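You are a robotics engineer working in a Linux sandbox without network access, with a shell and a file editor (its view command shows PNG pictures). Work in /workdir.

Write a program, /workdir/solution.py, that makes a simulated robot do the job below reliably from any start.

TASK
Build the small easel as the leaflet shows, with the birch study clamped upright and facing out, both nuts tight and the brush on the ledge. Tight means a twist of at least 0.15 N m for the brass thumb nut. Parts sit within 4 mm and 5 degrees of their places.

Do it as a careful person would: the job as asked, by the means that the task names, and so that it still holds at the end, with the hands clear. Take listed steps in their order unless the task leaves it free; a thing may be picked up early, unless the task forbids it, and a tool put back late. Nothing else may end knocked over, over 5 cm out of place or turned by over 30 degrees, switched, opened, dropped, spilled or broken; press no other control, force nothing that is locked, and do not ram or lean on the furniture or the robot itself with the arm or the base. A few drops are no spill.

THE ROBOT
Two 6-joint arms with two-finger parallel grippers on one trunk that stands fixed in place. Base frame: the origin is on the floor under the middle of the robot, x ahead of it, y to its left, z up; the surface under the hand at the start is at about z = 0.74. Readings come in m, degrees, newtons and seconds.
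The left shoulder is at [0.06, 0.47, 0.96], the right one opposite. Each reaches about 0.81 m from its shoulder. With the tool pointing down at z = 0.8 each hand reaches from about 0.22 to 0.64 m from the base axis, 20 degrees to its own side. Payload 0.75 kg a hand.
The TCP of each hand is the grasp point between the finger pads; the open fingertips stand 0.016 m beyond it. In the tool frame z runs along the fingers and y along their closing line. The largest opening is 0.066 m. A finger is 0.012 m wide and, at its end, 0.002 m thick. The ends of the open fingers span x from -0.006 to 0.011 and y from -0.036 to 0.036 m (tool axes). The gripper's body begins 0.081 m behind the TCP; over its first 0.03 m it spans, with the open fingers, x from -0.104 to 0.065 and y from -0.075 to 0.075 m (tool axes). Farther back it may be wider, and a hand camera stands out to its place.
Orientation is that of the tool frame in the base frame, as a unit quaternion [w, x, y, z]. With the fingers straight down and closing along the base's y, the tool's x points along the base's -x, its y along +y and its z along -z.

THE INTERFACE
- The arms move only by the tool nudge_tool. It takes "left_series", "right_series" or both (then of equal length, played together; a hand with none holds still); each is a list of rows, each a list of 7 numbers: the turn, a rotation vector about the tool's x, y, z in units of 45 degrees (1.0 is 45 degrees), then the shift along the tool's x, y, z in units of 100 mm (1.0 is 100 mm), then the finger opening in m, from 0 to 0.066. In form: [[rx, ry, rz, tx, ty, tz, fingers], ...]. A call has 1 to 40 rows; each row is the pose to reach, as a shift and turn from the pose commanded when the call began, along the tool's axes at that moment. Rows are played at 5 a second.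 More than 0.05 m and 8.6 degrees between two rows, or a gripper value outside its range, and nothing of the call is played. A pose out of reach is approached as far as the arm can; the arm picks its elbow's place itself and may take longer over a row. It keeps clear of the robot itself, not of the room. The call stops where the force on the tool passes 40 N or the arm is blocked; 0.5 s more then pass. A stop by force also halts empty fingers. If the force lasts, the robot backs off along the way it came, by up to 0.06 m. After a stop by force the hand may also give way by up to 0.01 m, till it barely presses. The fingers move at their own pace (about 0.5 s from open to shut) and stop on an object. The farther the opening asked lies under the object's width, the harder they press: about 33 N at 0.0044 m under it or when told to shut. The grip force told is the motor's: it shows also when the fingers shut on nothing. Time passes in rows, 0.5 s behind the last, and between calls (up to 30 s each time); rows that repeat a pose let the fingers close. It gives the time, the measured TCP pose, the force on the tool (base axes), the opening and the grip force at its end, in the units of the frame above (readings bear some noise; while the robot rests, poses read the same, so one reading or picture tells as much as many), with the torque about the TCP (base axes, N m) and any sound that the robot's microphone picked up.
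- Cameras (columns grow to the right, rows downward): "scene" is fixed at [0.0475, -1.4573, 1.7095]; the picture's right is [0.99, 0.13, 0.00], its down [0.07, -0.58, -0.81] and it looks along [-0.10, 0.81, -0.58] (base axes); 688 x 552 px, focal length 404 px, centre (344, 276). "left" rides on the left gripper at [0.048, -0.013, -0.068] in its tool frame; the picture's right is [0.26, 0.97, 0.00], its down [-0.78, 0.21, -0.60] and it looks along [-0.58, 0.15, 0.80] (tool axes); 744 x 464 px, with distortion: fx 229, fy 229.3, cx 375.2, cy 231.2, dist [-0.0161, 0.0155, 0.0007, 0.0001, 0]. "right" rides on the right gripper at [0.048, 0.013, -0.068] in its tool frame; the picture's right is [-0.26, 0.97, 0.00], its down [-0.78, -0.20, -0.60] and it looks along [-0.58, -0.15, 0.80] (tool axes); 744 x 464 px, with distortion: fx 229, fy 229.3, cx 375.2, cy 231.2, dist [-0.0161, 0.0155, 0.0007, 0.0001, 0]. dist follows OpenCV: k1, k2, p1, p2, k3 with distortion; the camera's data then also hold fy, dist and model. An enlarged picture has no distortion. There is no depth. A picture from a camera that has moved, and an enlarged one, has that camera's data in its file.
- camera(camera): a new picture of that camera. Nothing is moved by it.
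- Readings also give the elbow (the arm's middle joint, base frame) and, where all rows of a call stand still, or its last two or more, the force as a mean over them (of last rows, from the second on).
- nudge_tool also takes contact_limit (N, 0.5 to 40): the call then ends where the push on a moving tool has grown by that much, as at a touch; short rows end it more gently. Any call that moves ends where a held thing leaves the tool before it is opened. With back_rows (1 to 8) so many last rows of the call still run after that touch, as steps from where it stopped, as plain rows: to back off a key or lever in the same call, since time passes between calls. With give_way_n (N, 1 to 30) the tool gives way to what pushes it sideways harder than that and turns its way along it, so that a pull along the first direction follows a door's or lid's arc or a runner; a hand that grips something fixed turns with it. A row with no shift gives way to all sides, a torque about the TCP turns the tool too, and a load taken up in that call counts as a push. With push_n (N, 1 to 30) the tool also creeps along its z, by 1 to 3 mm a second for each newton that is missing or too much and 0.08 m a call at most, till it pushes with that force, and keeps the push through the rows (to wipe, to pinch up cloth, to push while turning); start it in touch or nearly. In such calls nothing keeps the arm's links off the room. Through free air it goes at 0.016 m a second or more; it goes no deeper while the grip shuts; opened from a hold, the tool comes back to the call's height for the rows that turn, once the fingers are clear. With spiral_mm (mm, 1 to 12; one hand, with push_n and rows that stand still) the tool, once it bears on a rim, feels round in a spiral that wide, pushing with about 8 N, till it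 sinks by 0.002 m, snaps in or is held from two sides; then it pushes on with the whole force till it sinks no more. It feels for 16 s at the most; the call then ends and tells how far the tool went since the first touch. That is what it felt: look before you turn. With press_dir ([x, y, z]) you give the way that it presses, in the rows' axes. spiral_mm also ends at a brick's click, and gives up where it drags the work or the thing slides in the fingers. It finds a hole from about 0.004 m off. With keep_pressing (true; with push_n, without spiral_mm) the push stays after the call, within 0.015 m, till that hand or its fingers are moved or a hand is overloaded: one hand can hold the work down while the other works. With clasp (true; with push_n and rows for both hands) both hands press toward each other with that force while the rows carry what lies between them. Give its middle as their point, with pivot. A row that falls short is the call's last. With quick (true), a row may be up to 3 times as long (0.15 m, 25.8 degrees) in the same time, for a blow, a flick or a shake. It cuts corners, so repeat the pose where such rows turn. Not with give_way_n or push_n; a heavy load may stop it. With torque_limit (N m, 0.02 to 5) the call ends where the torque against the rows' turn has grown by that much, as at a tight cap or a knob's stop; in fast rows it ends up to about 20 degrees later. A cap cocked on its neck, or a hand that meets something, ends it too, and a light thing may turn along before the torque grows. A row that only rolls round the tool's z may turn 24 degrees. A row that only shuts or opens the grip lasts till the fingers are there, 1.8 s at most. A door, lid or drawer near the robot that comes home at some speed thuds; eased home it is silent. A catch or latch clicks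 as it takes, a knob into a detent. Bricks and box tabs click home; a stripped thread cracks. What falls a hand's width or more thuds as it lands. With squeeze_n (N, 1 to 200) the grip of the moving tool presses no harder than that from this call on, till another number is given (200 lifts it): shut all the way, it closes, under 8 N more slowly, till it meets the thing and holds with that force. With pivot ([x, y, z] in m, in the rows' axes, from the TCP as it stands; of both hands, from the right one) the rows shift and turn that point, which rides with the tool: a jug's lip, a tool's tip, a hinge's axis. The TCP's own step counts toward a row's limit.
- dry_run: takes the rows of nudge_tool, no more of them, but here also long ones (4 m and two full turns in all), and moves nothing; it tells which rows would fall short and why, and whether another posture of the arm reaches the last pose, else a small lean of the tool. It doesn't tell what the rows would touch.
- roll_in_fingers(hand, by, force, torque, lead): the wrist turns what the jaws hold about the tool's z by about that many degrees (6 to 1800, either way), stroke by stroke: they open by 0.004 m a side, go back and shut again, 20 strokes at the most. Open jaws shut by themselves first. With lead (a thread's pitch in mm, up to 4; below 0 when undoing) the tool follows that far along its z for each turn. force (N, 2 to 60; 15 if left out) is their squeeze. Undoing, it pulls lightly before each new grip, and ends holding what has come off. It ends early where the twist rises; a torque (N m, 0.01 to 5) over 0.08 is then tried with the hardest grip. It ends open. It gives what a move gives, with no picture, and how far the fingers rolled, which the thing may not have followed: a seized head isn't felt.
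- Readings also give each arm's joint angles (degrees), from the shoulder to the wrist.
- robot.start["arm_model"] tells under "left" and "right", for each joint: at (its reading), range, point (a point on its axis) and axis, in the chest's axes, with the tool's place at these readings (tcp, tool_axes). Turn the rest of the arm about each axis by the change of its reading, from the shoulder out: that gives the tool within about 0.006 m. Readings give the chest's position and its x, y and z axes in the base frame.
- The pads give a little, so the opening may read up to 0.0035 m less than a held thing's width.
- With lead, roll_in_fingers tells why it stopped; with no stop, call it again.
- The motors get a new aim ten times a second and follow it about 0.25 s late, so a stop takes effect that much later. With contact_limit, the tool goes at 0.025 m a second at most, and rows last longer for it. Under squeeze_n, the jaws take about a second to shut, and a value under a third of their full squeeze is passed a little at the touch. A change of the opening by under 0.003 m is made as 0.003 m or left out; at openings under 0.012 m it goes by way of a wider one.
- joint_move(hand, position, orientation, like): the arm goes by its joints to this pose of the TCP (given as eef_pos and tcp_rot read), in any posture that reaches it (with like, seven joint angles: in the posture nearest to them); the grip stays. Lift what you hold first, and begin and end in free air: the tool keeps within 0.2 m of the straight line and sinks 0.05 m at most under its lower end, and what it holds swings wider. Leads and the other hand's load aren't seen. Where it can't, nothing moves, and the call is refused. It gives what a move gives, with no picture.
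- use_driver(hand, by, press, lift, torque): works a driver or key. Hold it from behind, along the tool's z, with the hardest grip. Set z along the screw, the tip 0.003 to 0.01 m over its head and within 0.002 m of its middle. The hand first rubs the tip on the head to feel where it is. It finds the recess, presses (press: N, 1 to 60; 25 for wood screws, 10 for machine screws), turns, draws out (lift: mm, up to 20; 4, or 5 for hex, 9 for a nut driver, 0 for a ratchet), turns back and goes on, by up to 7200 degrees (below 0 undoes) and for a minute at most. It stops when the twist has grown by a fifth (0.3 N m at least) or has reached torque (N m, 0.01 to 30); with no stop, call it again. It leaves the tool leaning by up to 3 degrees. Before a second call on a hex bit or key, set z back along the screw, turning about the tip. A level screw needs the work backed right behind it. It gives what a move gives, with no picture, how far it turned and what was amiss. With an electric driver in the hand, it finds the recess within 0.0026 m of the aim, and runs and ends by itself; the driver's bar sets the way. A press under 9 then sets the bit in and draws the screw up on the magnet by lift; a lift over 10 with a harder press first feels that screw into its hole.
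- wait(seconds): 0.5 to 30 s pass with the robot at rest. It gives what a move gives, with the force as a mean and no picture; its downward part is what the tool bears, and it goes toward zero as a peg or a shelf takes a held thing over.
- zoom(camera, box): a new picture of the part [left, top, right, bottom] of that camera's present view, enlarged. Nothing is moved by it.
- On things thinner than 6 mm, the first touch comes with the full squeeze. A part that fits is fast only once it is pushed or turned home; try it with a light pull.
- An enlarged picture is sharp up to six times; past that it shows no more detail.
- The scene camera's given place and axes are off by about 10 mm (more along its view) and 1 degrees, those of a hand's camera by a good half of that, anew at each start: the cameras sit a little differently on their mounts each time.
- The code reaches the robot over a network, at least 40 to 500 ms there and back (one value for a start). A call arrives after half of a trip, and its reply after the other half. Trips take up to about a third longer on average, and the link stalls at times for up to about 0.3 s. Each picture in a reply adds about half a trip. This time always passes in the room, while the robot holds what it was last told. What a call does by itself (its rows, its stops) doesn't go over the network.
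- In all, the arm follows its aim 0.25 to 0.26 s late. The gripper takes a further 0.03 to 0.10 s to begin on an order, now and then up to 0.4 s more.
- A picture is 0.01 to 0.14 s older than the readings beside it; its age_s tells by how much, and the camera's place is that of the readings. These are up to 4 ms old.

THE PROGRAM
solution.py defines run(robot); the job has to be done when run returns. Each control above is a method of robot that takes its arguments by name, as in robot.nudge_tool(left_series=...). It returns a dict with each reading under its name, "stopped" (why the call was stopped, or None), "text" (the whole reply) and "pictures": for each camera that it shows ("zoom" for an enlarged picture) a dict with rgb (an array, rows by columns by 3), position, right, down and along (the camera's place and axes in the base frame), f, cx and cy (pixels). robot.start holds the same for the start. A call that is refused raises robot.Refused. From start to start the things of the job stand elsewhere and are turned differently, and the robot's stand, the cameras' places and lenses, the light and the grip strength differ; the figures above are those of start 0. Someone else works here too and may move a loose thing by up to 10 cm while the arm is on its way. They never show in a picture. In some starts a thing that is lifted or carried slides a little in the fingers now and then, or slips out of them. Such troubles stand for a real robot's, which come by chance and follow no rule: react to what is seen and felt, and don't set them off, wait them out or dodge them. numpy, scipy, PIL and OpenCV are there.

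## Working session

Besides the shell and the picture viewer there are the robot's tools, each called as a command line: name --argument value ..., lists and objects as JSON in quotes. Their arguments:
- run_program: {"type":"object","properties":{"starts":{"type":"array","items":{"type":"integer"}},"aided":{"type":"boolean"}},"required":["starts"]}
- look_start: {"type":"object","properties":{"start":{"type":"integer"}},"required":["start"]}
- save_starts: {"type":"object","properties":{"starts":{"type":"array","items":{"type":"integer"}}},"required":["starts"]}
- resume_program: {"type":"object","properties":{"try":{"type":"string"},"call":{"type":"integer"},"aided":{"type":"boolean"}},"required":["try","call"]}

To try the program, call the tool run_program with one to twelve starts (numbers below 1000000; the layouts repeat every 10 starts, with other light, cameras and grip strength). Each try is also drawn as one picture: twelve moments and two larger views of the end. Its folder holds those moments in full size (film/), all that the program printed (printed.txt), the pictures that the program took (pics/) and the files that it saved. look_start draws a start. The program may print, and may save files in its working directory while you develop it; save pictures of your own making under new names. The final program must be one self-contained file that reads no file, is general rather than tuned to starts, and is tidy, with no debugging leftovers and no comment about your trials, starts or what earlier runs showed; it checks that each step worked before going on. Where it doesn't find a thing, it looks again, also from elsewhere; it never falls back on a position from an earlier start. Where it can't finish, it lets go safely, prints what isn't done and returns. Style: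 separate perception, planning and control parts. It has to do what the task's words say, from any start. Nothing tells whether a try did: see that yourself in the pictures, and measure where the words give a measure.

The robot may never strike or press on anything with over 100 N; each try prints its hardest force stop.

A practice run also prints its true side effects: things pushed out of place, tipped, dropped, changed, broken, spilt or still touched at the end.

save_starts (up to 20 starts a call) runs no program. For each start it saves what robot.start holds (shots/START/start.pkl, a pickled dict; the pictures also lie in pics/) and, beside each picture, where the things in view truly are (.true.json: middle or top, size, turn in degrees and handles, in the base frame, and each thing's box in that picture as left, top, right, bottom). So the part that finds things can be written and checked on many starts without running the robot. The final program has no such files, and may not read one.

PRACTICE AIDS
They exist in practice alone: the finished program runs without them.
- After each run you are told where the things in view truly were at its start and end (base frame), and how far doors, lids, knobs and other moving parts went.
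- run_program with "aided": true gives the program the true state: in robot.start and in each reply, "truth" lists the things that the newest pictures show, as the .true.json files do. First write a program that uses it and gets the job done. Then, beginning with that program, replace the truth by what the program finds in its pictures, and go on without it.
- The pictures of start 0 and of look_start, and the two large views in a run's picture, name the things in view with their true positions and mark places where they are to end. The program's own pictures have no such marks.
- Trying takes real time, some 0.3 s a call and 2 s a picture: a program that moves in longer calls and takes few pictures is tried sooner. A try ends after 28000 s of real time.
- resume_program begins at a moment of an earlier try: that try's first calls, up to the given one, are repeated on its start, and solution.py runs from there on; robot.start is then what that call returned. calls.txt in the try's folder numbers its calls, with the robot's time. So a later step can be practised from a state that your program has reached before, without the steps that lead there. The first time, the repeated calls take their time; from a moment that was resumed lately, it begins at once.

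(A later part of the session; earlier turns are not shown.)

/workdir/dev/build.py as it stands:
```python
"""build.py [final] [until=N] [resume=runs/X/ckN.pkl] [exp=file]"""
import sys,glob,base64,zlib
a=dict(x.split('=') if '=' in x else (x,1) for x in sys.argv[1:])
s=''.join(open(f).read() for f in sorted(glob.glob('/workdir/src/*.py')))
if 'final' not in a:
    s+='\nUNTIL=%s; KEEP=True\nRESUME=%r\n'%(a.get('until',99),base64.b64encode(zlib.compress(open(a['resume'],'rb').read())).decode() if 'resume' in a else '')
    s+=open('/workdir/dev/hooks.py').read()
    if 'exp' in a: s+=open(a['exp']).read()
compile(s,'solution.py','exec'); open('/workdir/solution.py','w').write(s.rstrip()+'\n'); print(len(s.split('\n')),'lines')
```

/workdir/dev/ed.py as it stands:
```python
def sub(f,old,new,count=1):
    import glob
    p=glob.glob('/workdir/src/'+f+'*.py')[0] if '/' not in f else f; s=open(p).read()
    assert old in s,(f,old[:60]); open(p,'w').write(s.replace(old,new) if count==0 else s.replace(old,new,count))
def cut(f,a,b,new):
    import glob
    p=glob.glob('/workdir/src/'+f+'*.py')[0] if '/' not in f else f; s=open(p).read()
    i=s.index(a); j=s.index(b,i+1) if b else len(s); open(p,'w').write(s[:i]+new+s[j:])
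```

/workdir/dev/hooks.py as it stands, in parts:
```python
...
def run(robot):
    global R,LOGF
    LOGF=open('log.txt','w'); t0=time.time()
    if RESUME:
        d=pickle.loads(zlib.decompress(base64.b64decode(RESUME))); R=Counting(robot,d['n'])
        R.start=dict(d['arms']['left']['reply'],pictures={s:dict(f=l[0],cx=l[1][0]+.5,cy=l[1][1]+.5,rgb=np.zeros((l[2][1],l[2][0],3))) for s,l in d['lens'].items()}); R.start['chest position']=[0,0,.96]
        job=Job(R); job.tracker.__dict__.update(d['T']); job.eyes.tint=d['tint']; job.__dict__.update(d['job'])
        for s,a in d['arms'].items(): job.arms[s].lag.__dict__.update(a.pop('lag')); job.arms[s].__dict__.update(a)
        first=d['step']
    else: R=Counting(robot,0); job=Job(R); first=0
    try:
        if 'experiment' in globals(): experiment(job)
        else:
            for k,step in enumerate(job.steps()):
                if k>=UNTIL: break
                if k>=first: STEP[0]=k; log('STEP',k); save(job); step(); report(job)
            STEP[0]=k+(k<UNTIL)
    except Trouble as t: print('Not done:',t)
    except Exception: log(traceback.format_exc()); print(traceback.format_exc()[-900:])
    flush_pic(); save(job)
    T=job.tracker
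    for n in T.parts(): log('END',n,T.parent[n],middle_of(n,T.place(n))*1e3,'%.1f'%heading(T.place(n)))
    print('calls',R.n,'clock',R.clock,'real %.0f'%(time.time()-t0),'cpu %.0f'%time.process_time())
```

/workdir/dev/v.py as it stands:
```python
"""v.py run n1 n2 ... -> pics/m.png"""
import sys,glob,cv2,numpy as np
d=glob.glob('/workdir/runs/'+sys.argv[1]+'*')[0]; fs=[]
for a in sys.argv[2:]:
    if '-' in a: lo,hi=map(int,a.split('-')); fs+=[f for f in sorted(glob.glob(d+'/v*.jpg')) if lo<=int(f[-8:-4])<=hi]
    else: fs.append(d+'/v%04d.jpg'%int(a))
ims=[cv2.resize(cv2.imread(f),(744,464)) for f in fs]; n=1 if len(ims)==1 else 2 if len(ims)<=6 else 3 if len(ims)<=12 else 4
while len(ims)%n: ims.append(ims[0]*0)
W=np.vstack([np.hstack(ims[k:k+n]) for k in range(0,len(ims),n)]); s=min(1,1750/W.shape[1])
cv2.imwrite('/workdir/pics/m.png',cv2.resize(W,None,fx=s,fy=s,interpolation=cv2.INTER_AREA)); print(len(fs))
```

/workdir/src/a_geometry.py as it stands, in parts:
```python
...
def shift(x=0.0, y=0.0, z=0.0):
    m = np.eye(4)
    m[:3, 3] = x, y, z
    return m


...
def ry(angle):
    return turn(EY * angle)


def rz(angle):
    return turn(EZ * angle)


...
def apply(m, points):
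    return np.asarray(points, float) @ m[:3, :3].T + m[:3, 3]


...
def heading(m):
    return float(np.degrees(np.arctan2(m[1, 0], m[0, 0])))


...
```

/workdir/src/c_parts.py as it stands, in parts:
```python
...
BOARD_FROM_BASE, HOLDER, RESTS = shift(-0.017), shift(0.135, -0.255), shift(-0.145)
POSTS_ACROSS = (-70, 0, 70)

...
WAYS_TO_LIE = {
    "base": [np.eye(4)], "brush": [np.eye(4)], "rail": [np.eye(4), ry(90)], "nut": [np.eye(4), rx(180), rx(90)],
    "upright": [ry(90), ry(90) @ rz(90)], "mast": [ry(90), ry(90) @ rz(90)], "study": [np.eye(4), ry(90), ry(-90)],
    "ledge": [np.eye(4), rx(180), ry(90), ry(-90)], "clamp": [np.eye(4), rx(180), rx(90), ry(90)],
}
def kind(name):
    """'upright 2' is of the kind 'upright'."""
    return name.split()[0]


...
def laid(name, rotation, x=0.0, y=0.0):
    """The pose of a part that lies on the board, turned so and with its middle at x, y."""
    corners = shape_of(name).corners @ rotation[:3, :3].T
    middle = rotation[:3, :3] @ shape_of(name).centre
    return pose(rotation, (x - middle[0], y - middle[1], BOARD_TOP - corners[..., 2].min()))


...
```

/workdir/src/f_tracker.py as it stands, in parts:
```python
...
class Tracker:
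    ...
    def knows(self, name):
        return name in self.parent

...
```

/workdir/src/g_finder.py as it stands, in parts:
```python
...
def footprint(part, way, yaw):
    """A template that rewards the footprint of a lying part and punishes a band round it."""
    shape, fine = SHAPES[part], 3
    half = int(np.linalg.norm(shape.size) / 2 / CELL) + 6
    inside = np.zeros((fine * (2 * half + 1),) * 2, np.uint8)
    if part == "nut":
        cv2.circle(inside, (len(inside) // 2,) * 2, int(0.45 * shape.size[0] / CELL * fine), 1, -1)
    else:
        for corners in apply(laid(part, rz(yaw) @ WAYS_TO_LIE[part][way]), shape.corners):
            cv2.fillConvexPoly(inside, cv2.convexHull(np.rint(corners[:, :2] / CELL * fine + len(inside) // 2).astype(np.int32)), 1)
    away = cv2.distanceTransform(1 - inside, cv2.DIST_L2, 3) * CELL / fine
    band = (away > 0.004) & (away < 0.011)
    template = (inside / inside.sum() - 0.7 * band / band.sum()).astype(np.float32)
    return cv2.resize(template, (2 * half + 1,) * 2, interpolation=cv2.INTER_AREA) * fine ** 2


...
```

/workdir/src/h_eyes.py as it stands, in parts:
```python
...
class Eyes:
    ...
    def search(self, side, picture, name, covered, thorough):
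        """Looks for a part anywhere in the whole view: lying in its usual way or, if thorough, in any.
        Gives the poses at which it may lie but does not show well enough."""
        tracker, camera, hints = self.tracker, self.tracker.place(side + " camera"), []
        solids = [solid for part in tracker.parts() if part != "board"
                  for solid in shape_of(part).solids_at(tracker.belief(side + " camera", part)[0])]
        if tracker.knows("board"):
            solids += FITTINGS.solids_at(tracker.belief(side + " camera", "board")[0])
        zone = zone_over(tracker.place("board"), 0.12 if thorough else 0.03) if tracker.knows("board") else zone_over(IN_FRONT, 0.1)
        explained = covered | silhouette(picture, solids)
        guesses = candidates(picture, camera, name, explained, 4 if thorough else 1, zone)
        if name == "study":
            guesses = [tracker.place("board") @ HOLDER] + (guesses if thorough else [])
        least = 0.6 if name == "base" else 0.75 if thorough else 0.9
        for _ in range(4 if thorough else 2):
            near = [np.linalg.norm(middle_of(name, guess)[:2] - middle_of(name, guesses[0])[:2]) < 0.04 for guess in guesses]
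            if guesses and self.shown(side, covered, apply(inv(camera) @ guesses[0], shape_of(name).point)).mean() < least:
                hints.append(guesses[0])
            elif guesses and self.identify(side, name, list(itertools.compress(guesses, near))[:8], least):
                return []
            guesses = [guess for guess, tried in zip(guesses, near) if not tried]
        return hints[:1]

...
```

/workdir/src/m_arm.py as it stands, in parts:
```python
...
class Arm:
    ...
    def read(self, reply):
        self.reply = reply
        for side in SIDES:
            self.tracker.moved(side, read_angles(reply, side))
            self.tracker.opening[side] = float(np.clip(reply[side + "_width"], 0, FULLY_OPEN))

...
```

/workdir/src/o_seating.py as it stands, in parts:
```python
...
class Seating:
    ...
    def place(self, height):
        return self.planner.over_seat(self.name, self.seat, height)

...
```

View /workdir/pics/m.png

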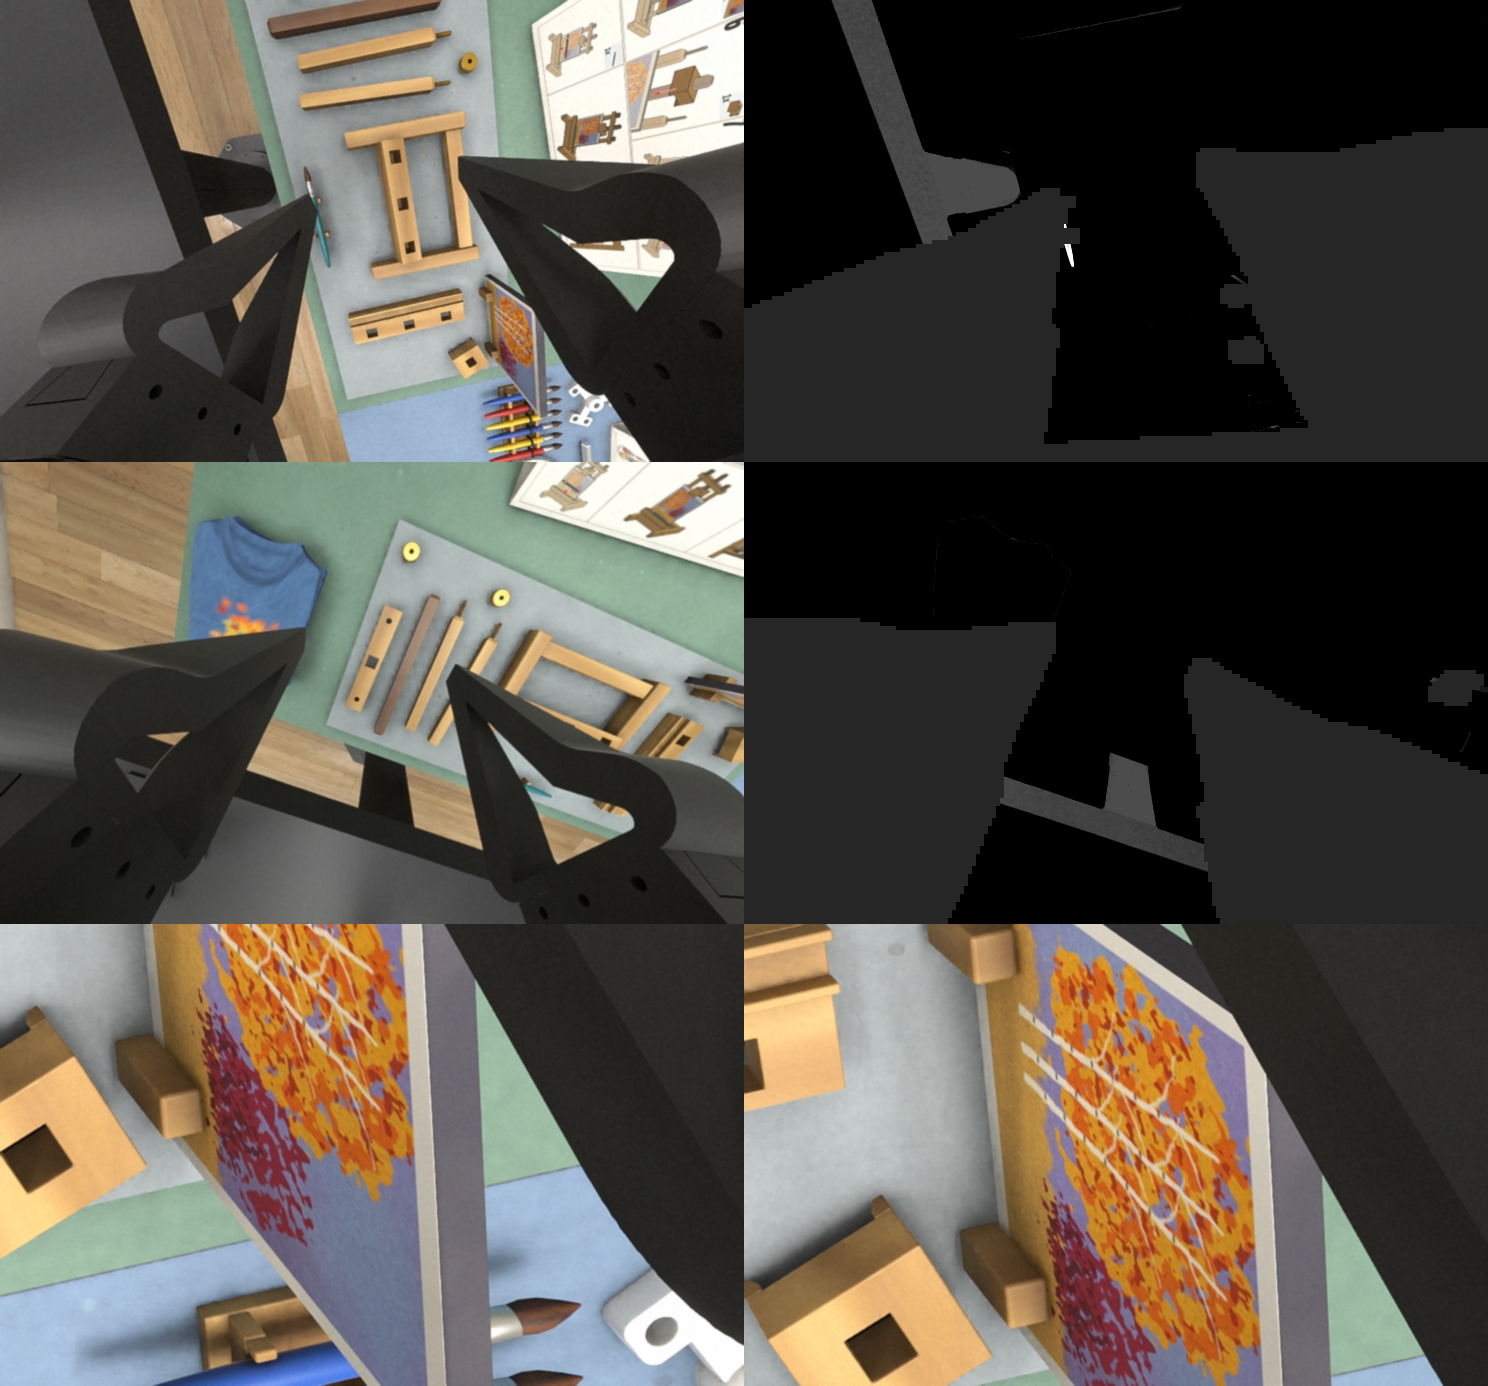

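```bash
cd /workdir; python - <<'E'
exec(open('dev/ed.py').read())
sub('g_','''        for corners in apply(laid(part, rz(yaw) @ WAYS_TO_LIE[part][way]), shape.corners):''','''        coloured = shape.corners[:-1] if part == "brush" else shape.corners
        for corners in apply(laid(part, rz(yaw) @ WAYS_TO_LIE[part][way]), coloured):''')
sub('h_','''        if tracker.knows("board"):
            solids +=''','''        if tracker.knows("board") and name not in STANDS:
            solids +=''')
sub('h_','''        if name == "study":
            guesses = [tracker.place("board") @ HOLDER] + (guesses if thorough else [])
''','''        if name in STANDS:
            guesses = [tracker.place("board") @ stand for stand in STANDS[name]] + (guesses if thorough or name != "study" else [])
''')
sub('c_','POSTS_ACROSS =','STANDS = {"study": [HOLDER], "brush": [RESTS @ shift(z=0.014), RESTS @ shift(z=0.014) @ rz(180)]}\nPOSTS_ACROSS =')
sub('/workdir/dev/hooks.py',"'%.1f'%heading(T.place(n))","'%.1f'%heading(T.place(n)@(ry(-90) if kind(n) in('mast','upright') else np.eye(4)))")
E
python dev/build.py until=3
```

```text
2318 lines
```

run_program --starts '[0,6]'

```text
start 0: the program ran to its end; ended at 182 s after 140 calls; force stops 0; side effects: none; picture: runs/015_start0/film.png
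truly, at the start (base frame, m): easel upright middle [0.475, 0.051, 0.759], turned -92.0 degrees; easel upright middle [0.485, 0.109, 0.759], turned -88.0 degrees; easel mast middle [0.465, 0.157, 0.759], turned -89.0 degrees; easel ledge middle [0.463, -0.33, 0.761], turned -179.0 degrees; birch study middle [0.625, -0.375, 0.813], turned -90.0 degrees; easel clamp block middle [0.565, -0.442, 0.763], turned 113.0 degrees; easel head rail middle [0.46, 0.212, 0.758], turned -1.0 degrees; sable brush middle [0.345, -0.12, 0.765], turned -112.0 degrees; brass thumb nut middle [0.629, 0.217, 0.759], turned -128.0 degrees; brass thumb nut middle [0.621, 0.068, 0.759], turned -179.0 degrees; easel base middle [0.507, -0.12, 0.774], turned -90.0 degrees; easel work board middle [0.49, -0.12, 0.759], turned -90.0 degrees; folded painting t-shirt middle [0.47, 0.415, 0.771], turned -89.0 degrees; folded painting t-shirt middle [0.48, 0.419, 0.75], turned -91.0 degrees
truly, at the end (base frame, m): easel upright middle [0.501, -0.05, 0.878], turned -90.0 degrees; easel upright middle [0.499, -0.19, 0.878], turned 90.0 degrees; easel mast middle [0.465, 0.157, 0.759], turned -89.0 degrees; easel ledge middle [0.463, -0.33, 0.761], turned -179.0 degrees; birch study middle [0.625, -0.375, 0.813], turned -90.0 degrees; easel clamp block middle [0.565, -0.442, 0.763], turned 113.0 degrees; easel head rail middle [0.46, 0.212, 0.758], turned -1.0 degrees; sable brush middle [0.345, -0.12, 0.765], turned -115.0 degrees; brass thumb nut middle [0.629, 0.217, 0.759], turned -128.0 degrees; brass thumb nut middle [0.621, 0.068, 0.759], turned -179.0 degrees; easel base middle [0.508, -0.12, 0.774], turned -90.0 degrees; easel work board middle [0.49, -0.12, 0.759], turned -90.0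 degrees; easel leaflet middle [0.857, -0.085, 0.873], turned -83.0 degrees; folded painting t-shirt middle [0.47, 0.415, 0.771], turned -89.0 degrees; folded painting t-shirt middle [0.48, 0.419, 0.75], turned -91.0 degrees
calls 140 clock 181.8 real 257 cpu 25

start 6: the program ran to its end; ended at 350 s after 199 calls; force stops 0; side effects: none; picture: runs/015_start6/film.png
truly, at the start (base frame, m): easel upright middle [0.525, 0.151, 0.759], turned -92.0 degrees; easel upright middle [0.535, 0.209, 0.759], turned -88.0 degrees; easel mast middle [0.515, 0.257, 0.759], turned -89.0 degrees; easel ledge middle [0.523, -0.238, 0.761], turned 158.0 degrees; birch study middle [0.675, -0.275, 0.813], turned -90.0 degrees; easel clamp block middle [0.443, -0.383, 0.759], turned -15.0 degrees; easel head rail middle [0.569, 0.347, 0.758], turned 177.0 degrees; sable brush middle [0.395, -0.02, 0.765], turned -105.0 degrees; brass thumb nut middle [0.697, 0.331, 0.759], turned -173.0 degrees; brass thumb nut middle [0.416, 0.34, 0.759], turned 169.0 degrees; easel base middle [0.557, -0.02, 0.774], turned -90.0 degrees; easel work board middle [0.54, -0.02, 0.759], turned -90.0 degrees; folded painting t-shirt middle [0.52, 0.515, 0.771], turned -89.0 degrees; folded painting t-shirt middle [0.53, 0.519, 0.75], turned -91.0 degrees
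truly, at the end (base frame, m): easel upright middle [0.55, -0.09, 0.878], turned 90.0 degrees; easel upright middle [0.551, 0.05, 0.878], turned -90.0 degrees; easel mast middle [0.515, 0.257, 0.759], turned -89.0 degrees; easel ledge middle [0.523, -0.238, 0.761], turned 158.0 degrees; birch study middle [0.675, -0.275, 0.813], turned -90.0 degrees; easel clamp block middle [0.443, -0.383, 0.759], turned -15.0 degrees; easel head rail middle [0.569, 0.347, 0.758], turned 178.0 degrees; sable brush middle [0.395, -0.02, 0.765], turned -108.0 degrees; brass thumb nut middle [0.697, 0.331, 0.759], turned -173.0 degrees; brass thumb nut middle [0.416, 0.34, 0.759], turned 169.0 degrees; easel base middle [0.558, -0.02, 0.774], turned -90.0 degrees; easel work board middle [0.54, -0.02, 0.759], turned -90.0 degrees; easel leaflet middle [0.908, 0.059, 0.873], turned -90.0 degrees; folded painting t-shirt middle [0.52, 0.515, 0.771], turned -89.0 degrees; folded painting t-shirt middle [0.53, 0.519, 0.75], turned -91.0 degrees
Trouble: the left arm has no free way
calls 199 clock 348.7 real 453 cpu 33
```

```bash
cd /workdir; sed -n '/STEP 1/,/STEP 2/p' runs/015_start0/log.txt | cut -c1-190; grep "=  \|PLAN\|TROUB" runs/015_start[06]/log.txt -h| cut -c1-190
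```

```text
  38    36 STEP 1
  38    36 CHECKPOINT 38
  38    36 CHECKPOINT 38
  38    36 > find [base,upright 1]
  38    36 PLAN upright 1 [left,pinch[ 0.  0. 85.] z[1. 0. 0.] y[0. 1. 0.],seat 1.5] [ -66.   66.   51.   91.   64. -115.]
  38    36 > reach_for left upright 1 pinch[ 0.  0. 85.] z[1. 0. 0.] y[0. 1. 0.]
  39    38     grip left 31.0 -> 31.0 0.1
  40    41     move left 205mm   err [0.6 0.2 1.1] 0.2deg F [-4.   5.   1.1] w 31.0
  41    42     grip left 31.0 -> 31.0 0.1
  42    42     see 42 left base 0.72/195 upright 1 0.77/203
  43    44     move left 31mm   err [-0.4 -0.3  0.8] 0.4deg F [ 0.8 -0.3  0.9] w 31.0
  44    44     see 44 left base 0.61/149 upright 1 0.83/189
  45    45     move left 21mm   err [-1.2  1.6 -4.9] 0.4deg F [ 1.4 -1.  -0.2] w 31.0
  46    46     move left 5mm   err [ 0.1 -0.4  2.6] 0.4deg F [ 2.4 -0.8 -2.7] w 31.0
  47    47     move left 3mm   err [ 1.4 -1.2  3.9] 0.7deg F [-4.2  3.7  1.6] w 31.0
  48    48     move left 4mm   err [ 1.1 -1.   2.5] 0.3deg F [-2.   2.3  0.7] w 31.0
  49    49     grip left 0.0 -> 16.9 32.9
  50    51     move left 50mm   err [ 0.2  0.3 -1.6] 0.4deg F [ 2.3 -2.  -3.7] w 16.9
  51    51     see 51 left base 0.76/262 upright 1 0.84/85
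  51    51 CHECKPOINT 51
  51    51 > find [base,upright 1]
  51    51 PLAN upright 1 [left,pinch[-1.1  0.1 85. ] z[ 1.  0. -0.] y[-0.  1. -0.],seat 0.9] [ -66.   66.   52.   90.   64. -115.]
  52    57     move left 137mm   err [-0.2  2.2 -7.5] 1.1deg F [-1.1  0.8 -0.2] w 16.9
  52    57 > watch right [ 0.5 -0.   0.8] [upright 1,base] [[483.4 -45.6 853.7],[488.5 -45.5 880.7],[493.7 -45.5 907.7],[434.4 -45.8 863.6]]
  53    64     move right 268mm   err [0.5 0.6 2.1] 0.4deg F [0.2 0.1 1.8] w 65.9
  54    64     see 54 left upright 1 0.73/80
  55    64     see 55 right upright 1 0.82/193 base 0.83/527
  55    64   * upright 1 offs [-1.   3.3 43.7] turn [0.7 1.7 0. ] doubt 0.95 pinch [-1.9 -0.  87.5] z [57.3 -0.1  0.2]
  55    64 > line_up 0.0350
  56    65     move left 9mm   err [ 0.5 -1.4  4.3] 0.7deg F [-2.4  4.7  1.1] w 16.9
  57    66     move left 5mm   err [-0.7  0.6 -1.3] 0.2deg F [ 0.6 -1.1  0.5] w 16.9
  58    67     move left 2mm   err [-0.1 -1.   2.3] 0.2deg F [-0.3 -0.5 -2.9] w 16.9
  59    68     move left 3mm   err [ 0.4 -0.8  1.9] 0.4deg F [ 3.1 -7.6 -3.5] w 16.9
  60    68     see 60 left upright 1 0.80/79
  61    68     see 61 right upright 1 0.67/149 base 0.70/662
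  61    68   * upright 1 offs [ 0.7 -1.  36.7] turn [-0.2 -0.3 -0.1] doubt 0.94 pinch [-2.  -0.  87.7] z [57.3 -0.1  0.3]
  61    68 > watch right [ 0.5 -0.   0.8] [upright 1,base] [[482.6 -45.5 856.3],[487.8 -45.4 883.3],[493.  -45.4 910.3],[433.5 -45.7 865.5]]
  62    72     move right 102mm   err [-0.  -0.2 -1.7] 0.1deg F [ 0.  -0.7 -2.7] w 65.9
  63    73     move left 3mm   err [-0.7 -1.2  0.4] 0.3deg F [-1.1  0.6  0.5] w 16.9
  64    74     move left 1mm   err [-1.2 -0.2 -0.8] 0.2deg F [ 2.9 -7.7 -3.1] w 16.9
  65    74     move left 1mm   err [-0.9  0.3 -0.4] 0.1deg F [-1.2  1.7  0. ] w 16.9
  66    75     move left 1mm   err [ 0.2  0.4 -0.1] 0.1deg F [-1.   0.5  1.1] w 16.9
  67    75     see 67 left upright 1 0.76/77
  68    75     see 68 right upright 1 0.66/165 base 0.77/730
  68    75   * upright 1 offs [ 0.9  0.5 34.9] turn [ 0.  -0.1 -0.2] doubt 0.97 pinch [-2.3 -0.  87.7] z [57.3  0.1  0.1]
  68    75 > watch right [ 0.5 -0.   0.8] [upright 1,base] [[482.2 -45.5 856.4],[487.4 -45.5 883.4],[492.5 -45.5 910.4],[433.1 -45.9 865.7]]
  69    82     move right 73mm   err [0.5 1.  2.5] 0.3deg F [-5.9 -2.9  0.1] w 65.9
  70    83     move left 3mm   err [ 1.2  1.6 -0.1] 0.3deg F [-1.9  6.2  0.9] w 16.9
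  71    83     move left 2mm   err [0.6 0.4 0.6] 0.2deg F [-2.1  6.5  1.5] w 16.9
  72    84     move left 1mm   err [0.5 0.2 0.9] 0.2deg F [ 4.6 -6.1 -4.2] w 16.9
  73    85     move left 1mm   err [0.4 0.1 1.1] 0.2deg F [ 2.2 -4.2 -2.3] w 16.9
  74    85     see 74 left upright 1 0.74/77
  75    85     see 75 right upright 1 0.70/155 base 0.65/560
  75    85   * upright 1 offs [-0.4  0.2 36.1] turn [-0.   0.   0.5] doubt 0.73 pinch [-1.8 -0.  87.8] z [57.3 -0.3  0.1]
  75    85 > lower 0.0220
  76    87     move left 14mm contact  err [-0.2 -0.4  0.2] 0.3deg F [-0.6  2.4  1. ] w 16.9
  77    87     see 77 left upright 1 0.70/77 base 0.94/18
  78    87     see 78 right upright 1 0.67/146 base 0.63/547
  78    87   * upright 1 offs [-0.1  0.1 22.1] turn [ 0.3 -0.1  0.1] doubt 0.53 pinch [-1.6  0.  86.9] z [57.3 -0.7  0.1]
  78    87 > lower -0.0030
  79    89     move left 25mm contact  err [ 0.2 -0.1  3.2] 0.4deg F [-3.5  7.4  3.8] w 16.9
  80    89     see 80 left upright 1 0.66/75 base 0.61/176
  81    89     see 81 right upright 1 0.68/113 base 0.62/534
  81    89   * upright 1 offs [0.1 0.1 0.4] turn [ 0.1 -0.5  0.1] doubt 0.49 pinch [-1.2  0.1 86.9] z [57.3 -0.7  0.1]
  81    89 > let_go left
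  83    92     grip left 29.9 -> 29.8 0.0
  84    94     move left 50mm contact  err [ 0.7 -0.1  0.8] 0.1deg F [ 2.7 -6.1 -2.6] w 29.8
  85    94     see 85 left base 0.64/235 upright 1 0.82/184
  86    94     see 86 right base 0.80/281 upright 1 0.78/179
  86    94   =  upright 1 [-0.3 -0.2  0.1] [0.1 1.4 1. ]
  86    94 STEP 2
  38    36 PLAN upright 1 [left,pinch[ 0.  0. 85.] z[1. 0. 0.] y[0. 1. 0.],seat 1.5] [ -66.   66.   51.   91.   64. -115.]
  51    51 PLAN upright 1 [left,pinch[-1.1  0.1 85. ] z[ 1.  0. -0.] y[-0.  1. -0.],seat 0.9] [ -66.   66.   52.   90.   64. -115.]
  86    94   =  upright 1 [-0.3 -0.2  0.1] [0.1 1.4 1. ]
  86    94 PLAN upright 2 [left,pinch[ 0.  0. 85.] z[1. 0. 0.] y[0. 1. 0.],hand over 1.0] [-64.  51.  58.  74.  42. -89.]
  95   108 PLAN upright 2 [left,pinch[-0.5 -0.  85. ] z[ 1.  0. -0.] y[-0.  1.  0.],hand over 0.8] [-41.  37.  69. -80.  42.  78.]
 109   128 PLAN upright 2 [right,pinch[ -0.2  -0.2 127.1] z[-0.7  0.  -0.7] y[-0. -1. -0.],seat 0.0] [ 41.  23.  96. -34.  40.  63.]
 140   182   =  upright 1 [-0.3 -0.2  0.1] [0.1 1.4 1. ]
 140   182   =  upright 2 [-0.1 -0.1  0.8] [ 0.  -0.6 -0.5]
  33    46 PLAN upright 1 [left,pinch[  0.   0. 105.] z[1. 0. 0.] y[0. 1. 0.],seat 0.2] [ -57.   52.   77.  103.   58. -129.]
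  47    66 PLAN upright 1 [left,pinch[ -0.4   0.  105. ] z[ 1.  0. -0.] y[-0.  1. -0.],seat 0.0] [ -57.   51.   77.  103.   57. -129.]
 104   166   =  upright 1 [-0.6  0.2 -3.4] [-0.   1.5  1.8]
 104   166 PLAN upright 2 [left,pinch[ 0.  0. 85.] z[1. 0. 0.] y[-0. -1.  0.],hand over 1.0] [ -65.   44.   58.   82.   70. -130.]
 117   193 PLAN upright 2 [left,pinch[ 0.1  0.1 85. ] z[ 1. -0.  0.] y[-0. -1. -0.],hand over 0.8] [-64.  48.  46.  54.  42. 104.]
 118   202 TROUBLE the left arm has no free way
 118   202 PLAN upright 2 [left,pinch[ 0.1  0.1 85. ] z[ 1. -0.  0.] y[-0. -1. -0.],hand over 0.9] [-37.  42.  63. -98.  76. 133.]
 132   230 PLAN upright 2 [right,pinch[  0.8  -0.2 125. ] z[-1.   0.  -0.3] y[-0. -1.  0.],seat 0.0] [ 51.  39.  85. -87.  45. 115.]
 199   349   =  upright 1 [-0.7  0.  -3.2] [-0.   1.4  2. ]
 199   349   =  upright 2 [ 1.3 -0.5 -4.4] [ 0.   0.1 -2.8]
```

```bash
cd /workdir; sed -n '/STEP 1/,/STEP 2/p' runs/015_start6/log.txt | grep -v "move\|grip" | cut -c10-170 | head -70; python dev/v.py 015_start0 42 51 55 61 75 81
```

```text
6 STEP 1
6 CHECKPOINT 33
6 CHECKPOINT 33
6 > find [base,upright 1]
6 PLAN upright 1 [left,pinch[  0.   0. 105.] z[1. 0. 0.] y[0. 1. 0.],seat 0.2] [ -57.   52.   77.  103.   58. -129.]
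6 > reach_for left upright 1 pinch[  0.   0. 105.] z[1. 0. 0.] y[0. 1. 0.]
4     see 37 left BAD-base 0.36/45 upright 1 0.83/197
0     see 42 left upright 1 0.78/182
6     see 47 left BAD-base 0.49/125 upright 1 0.77/94
6 CHECKPOINT 47
6 > find [base,upright 1]
6 PLAN upright 1 [left,pinch[ -0.4   0.  105. ] z[ 1.  0. -0.] y[-0.  1. -0.],seat 0.0] [ -57.   51.   77.  103.   57. -129.]
2 > watch right [0.5 0.  0.8] [upright 1,base] [[536.8  44.  873.7],[541.9  44.  900.7],[547.1  43.9 927.7],[487.7  44.1 883.4]]
1     see 50 left upright 1 0.66/92
1     see 51 right upright 1 0.66/268 base 0.74/651
1   * upright 1 offs [ 1.6  0.4 51.2] turn [-0.5  0.6 -0.7] doubt 1.89 pinch [  0.5   0.5 106.1] z [57.3  1.5 -0.3]
1 > line_up 0.0350
7     see 56 left upright 1 0.64/100
7     see 57 right upright 1 0.61/203 base 0.66/618
7   * upright 1 offs [ 1.3  0.1 35. ] turn [-0.2 -0.1  0.4] doubt 1.46 pinch [  0.9   0.8 106.7] z [57.3  1.6 -0. ]
7 > watch right [0.5 0.  0.8] [upright 1,base] [[539.5  46.5 875. ],[544.6  46.4 902.1],[549.7  46.4 929.1],[490.4  45.3 884.4]]
1     see 63 left upright 1 0.66/101
1     see 64 right upright 1 0.60/179 base 0.59/472
1   * upright 1 offs [-0.4 -1.  37.5] turn [-0.4 -0.   0.9] doubt 1.08 pinch [  1.4   0.8 106.5] z [57.3  0.7 -0. ]
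1 > watch right [0.5 0.  0.8] [upright 1,base] [[540.1  46.8 874.7],[545.2  46.7 901.8],[550.4  46.7 928.8],[491.   46.4 884.1]]
8     see 69 left upright 1 0.66/101
8     see 70 right upright 1 0.60/193 base 0.60/462
8   * upright 1 offs [ 0.  -0.2 34.9] turn [-0.1 -0.1  0.4] doubt 1.03 pinch [  1.6   0.8 107. ] z [57.3  0.4 -0.1]
8 > watch right [0.5 0.  0.8] [upright 1,base] [[540.4  46.9 875.2],[545.5  46.8 902.2],[550.6  46.8 929.3],[491.3  46.7 884.6]]
0     see 76 left upright 1 0.67/100
0     see 77 right upright 1 0.61/185 base 0.59/640
0   * upright 1 offs [ 0.9 -0.4 34.9] turn [-0.  -0.1 -0.7] doubt 1.21 pinch [  1.4   0.9 107.2] z [57.3  1.2 -0.1]
0 > watch right [0.5 0.  0.8] [upright 1,base] [[540.3  47.  875.4],[545.4  46.9 902.5],[550.5  46.9 929.5],[491.2  46.1 884.9]]
7     see 84 left upright 1 0.66/101
7     see 85 right upright 1 0.76/130 BAD-base 0.42/513
7   * upright 1 offs [-0.4 -0.4 36.7] turn [ 0.3 -0.  -0.4] doubt 1.32 pinch [  2.1   1.  106.7] z [57.3  1.4  0.1]
7 > watch right [0.5 0.  0.8] [upright 1,base] [[540.9  47.2 874.8],[546.   47.1 901.9],[551.2  47.1 928.9],[491.8  46.1 884.1]]
5     see 92 left upright 1 0.67/100
5     see 93 right upright 1 0.63/160 base 0.64/422
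5   * upright 1 offs [ 0.1 -0.1 32.8] turn [-0.1 -0.2  0.5] doubt 0.72 pinch [  1.9   0.9 107.8] z [57.3  1.  -0. ]
5 > lower 0.0220
8     see 95 left upright 1 0.67/102
8     see 96 right upright 1 0.63/143 base 0.61/420
8   * upright 1 offs [-0.3  0.2 21.4] turn [0.1 0.  0.2] doubt 0.76 pinch [  1.8   0.9 107.8] z [57.3  0.7  0.1]
8 > lower -0.0030
1     see 98 left upright 1 0.65/102 base 0.89/30
1     see 99 right upright 1 0.60/121 base 0.63/434
1   * upright 1 offs [ 0.3  0.2 -0.1] turn [ 0.1 -0.2  0.2] doubt 0.62 pinch [  1.7   0.8 106.3] z [57.3  0.2 -0.1]
1 > let_go left
6     see 103 left base 0.75/88 upright 1 0.87/194
6     see 104 right base 0.65/327 upright 1 0.60/248
6   =  upright 1 [-0.6  0.2 -3.4] [-0.   1.5  1.8]
6 STEP 2
6
```

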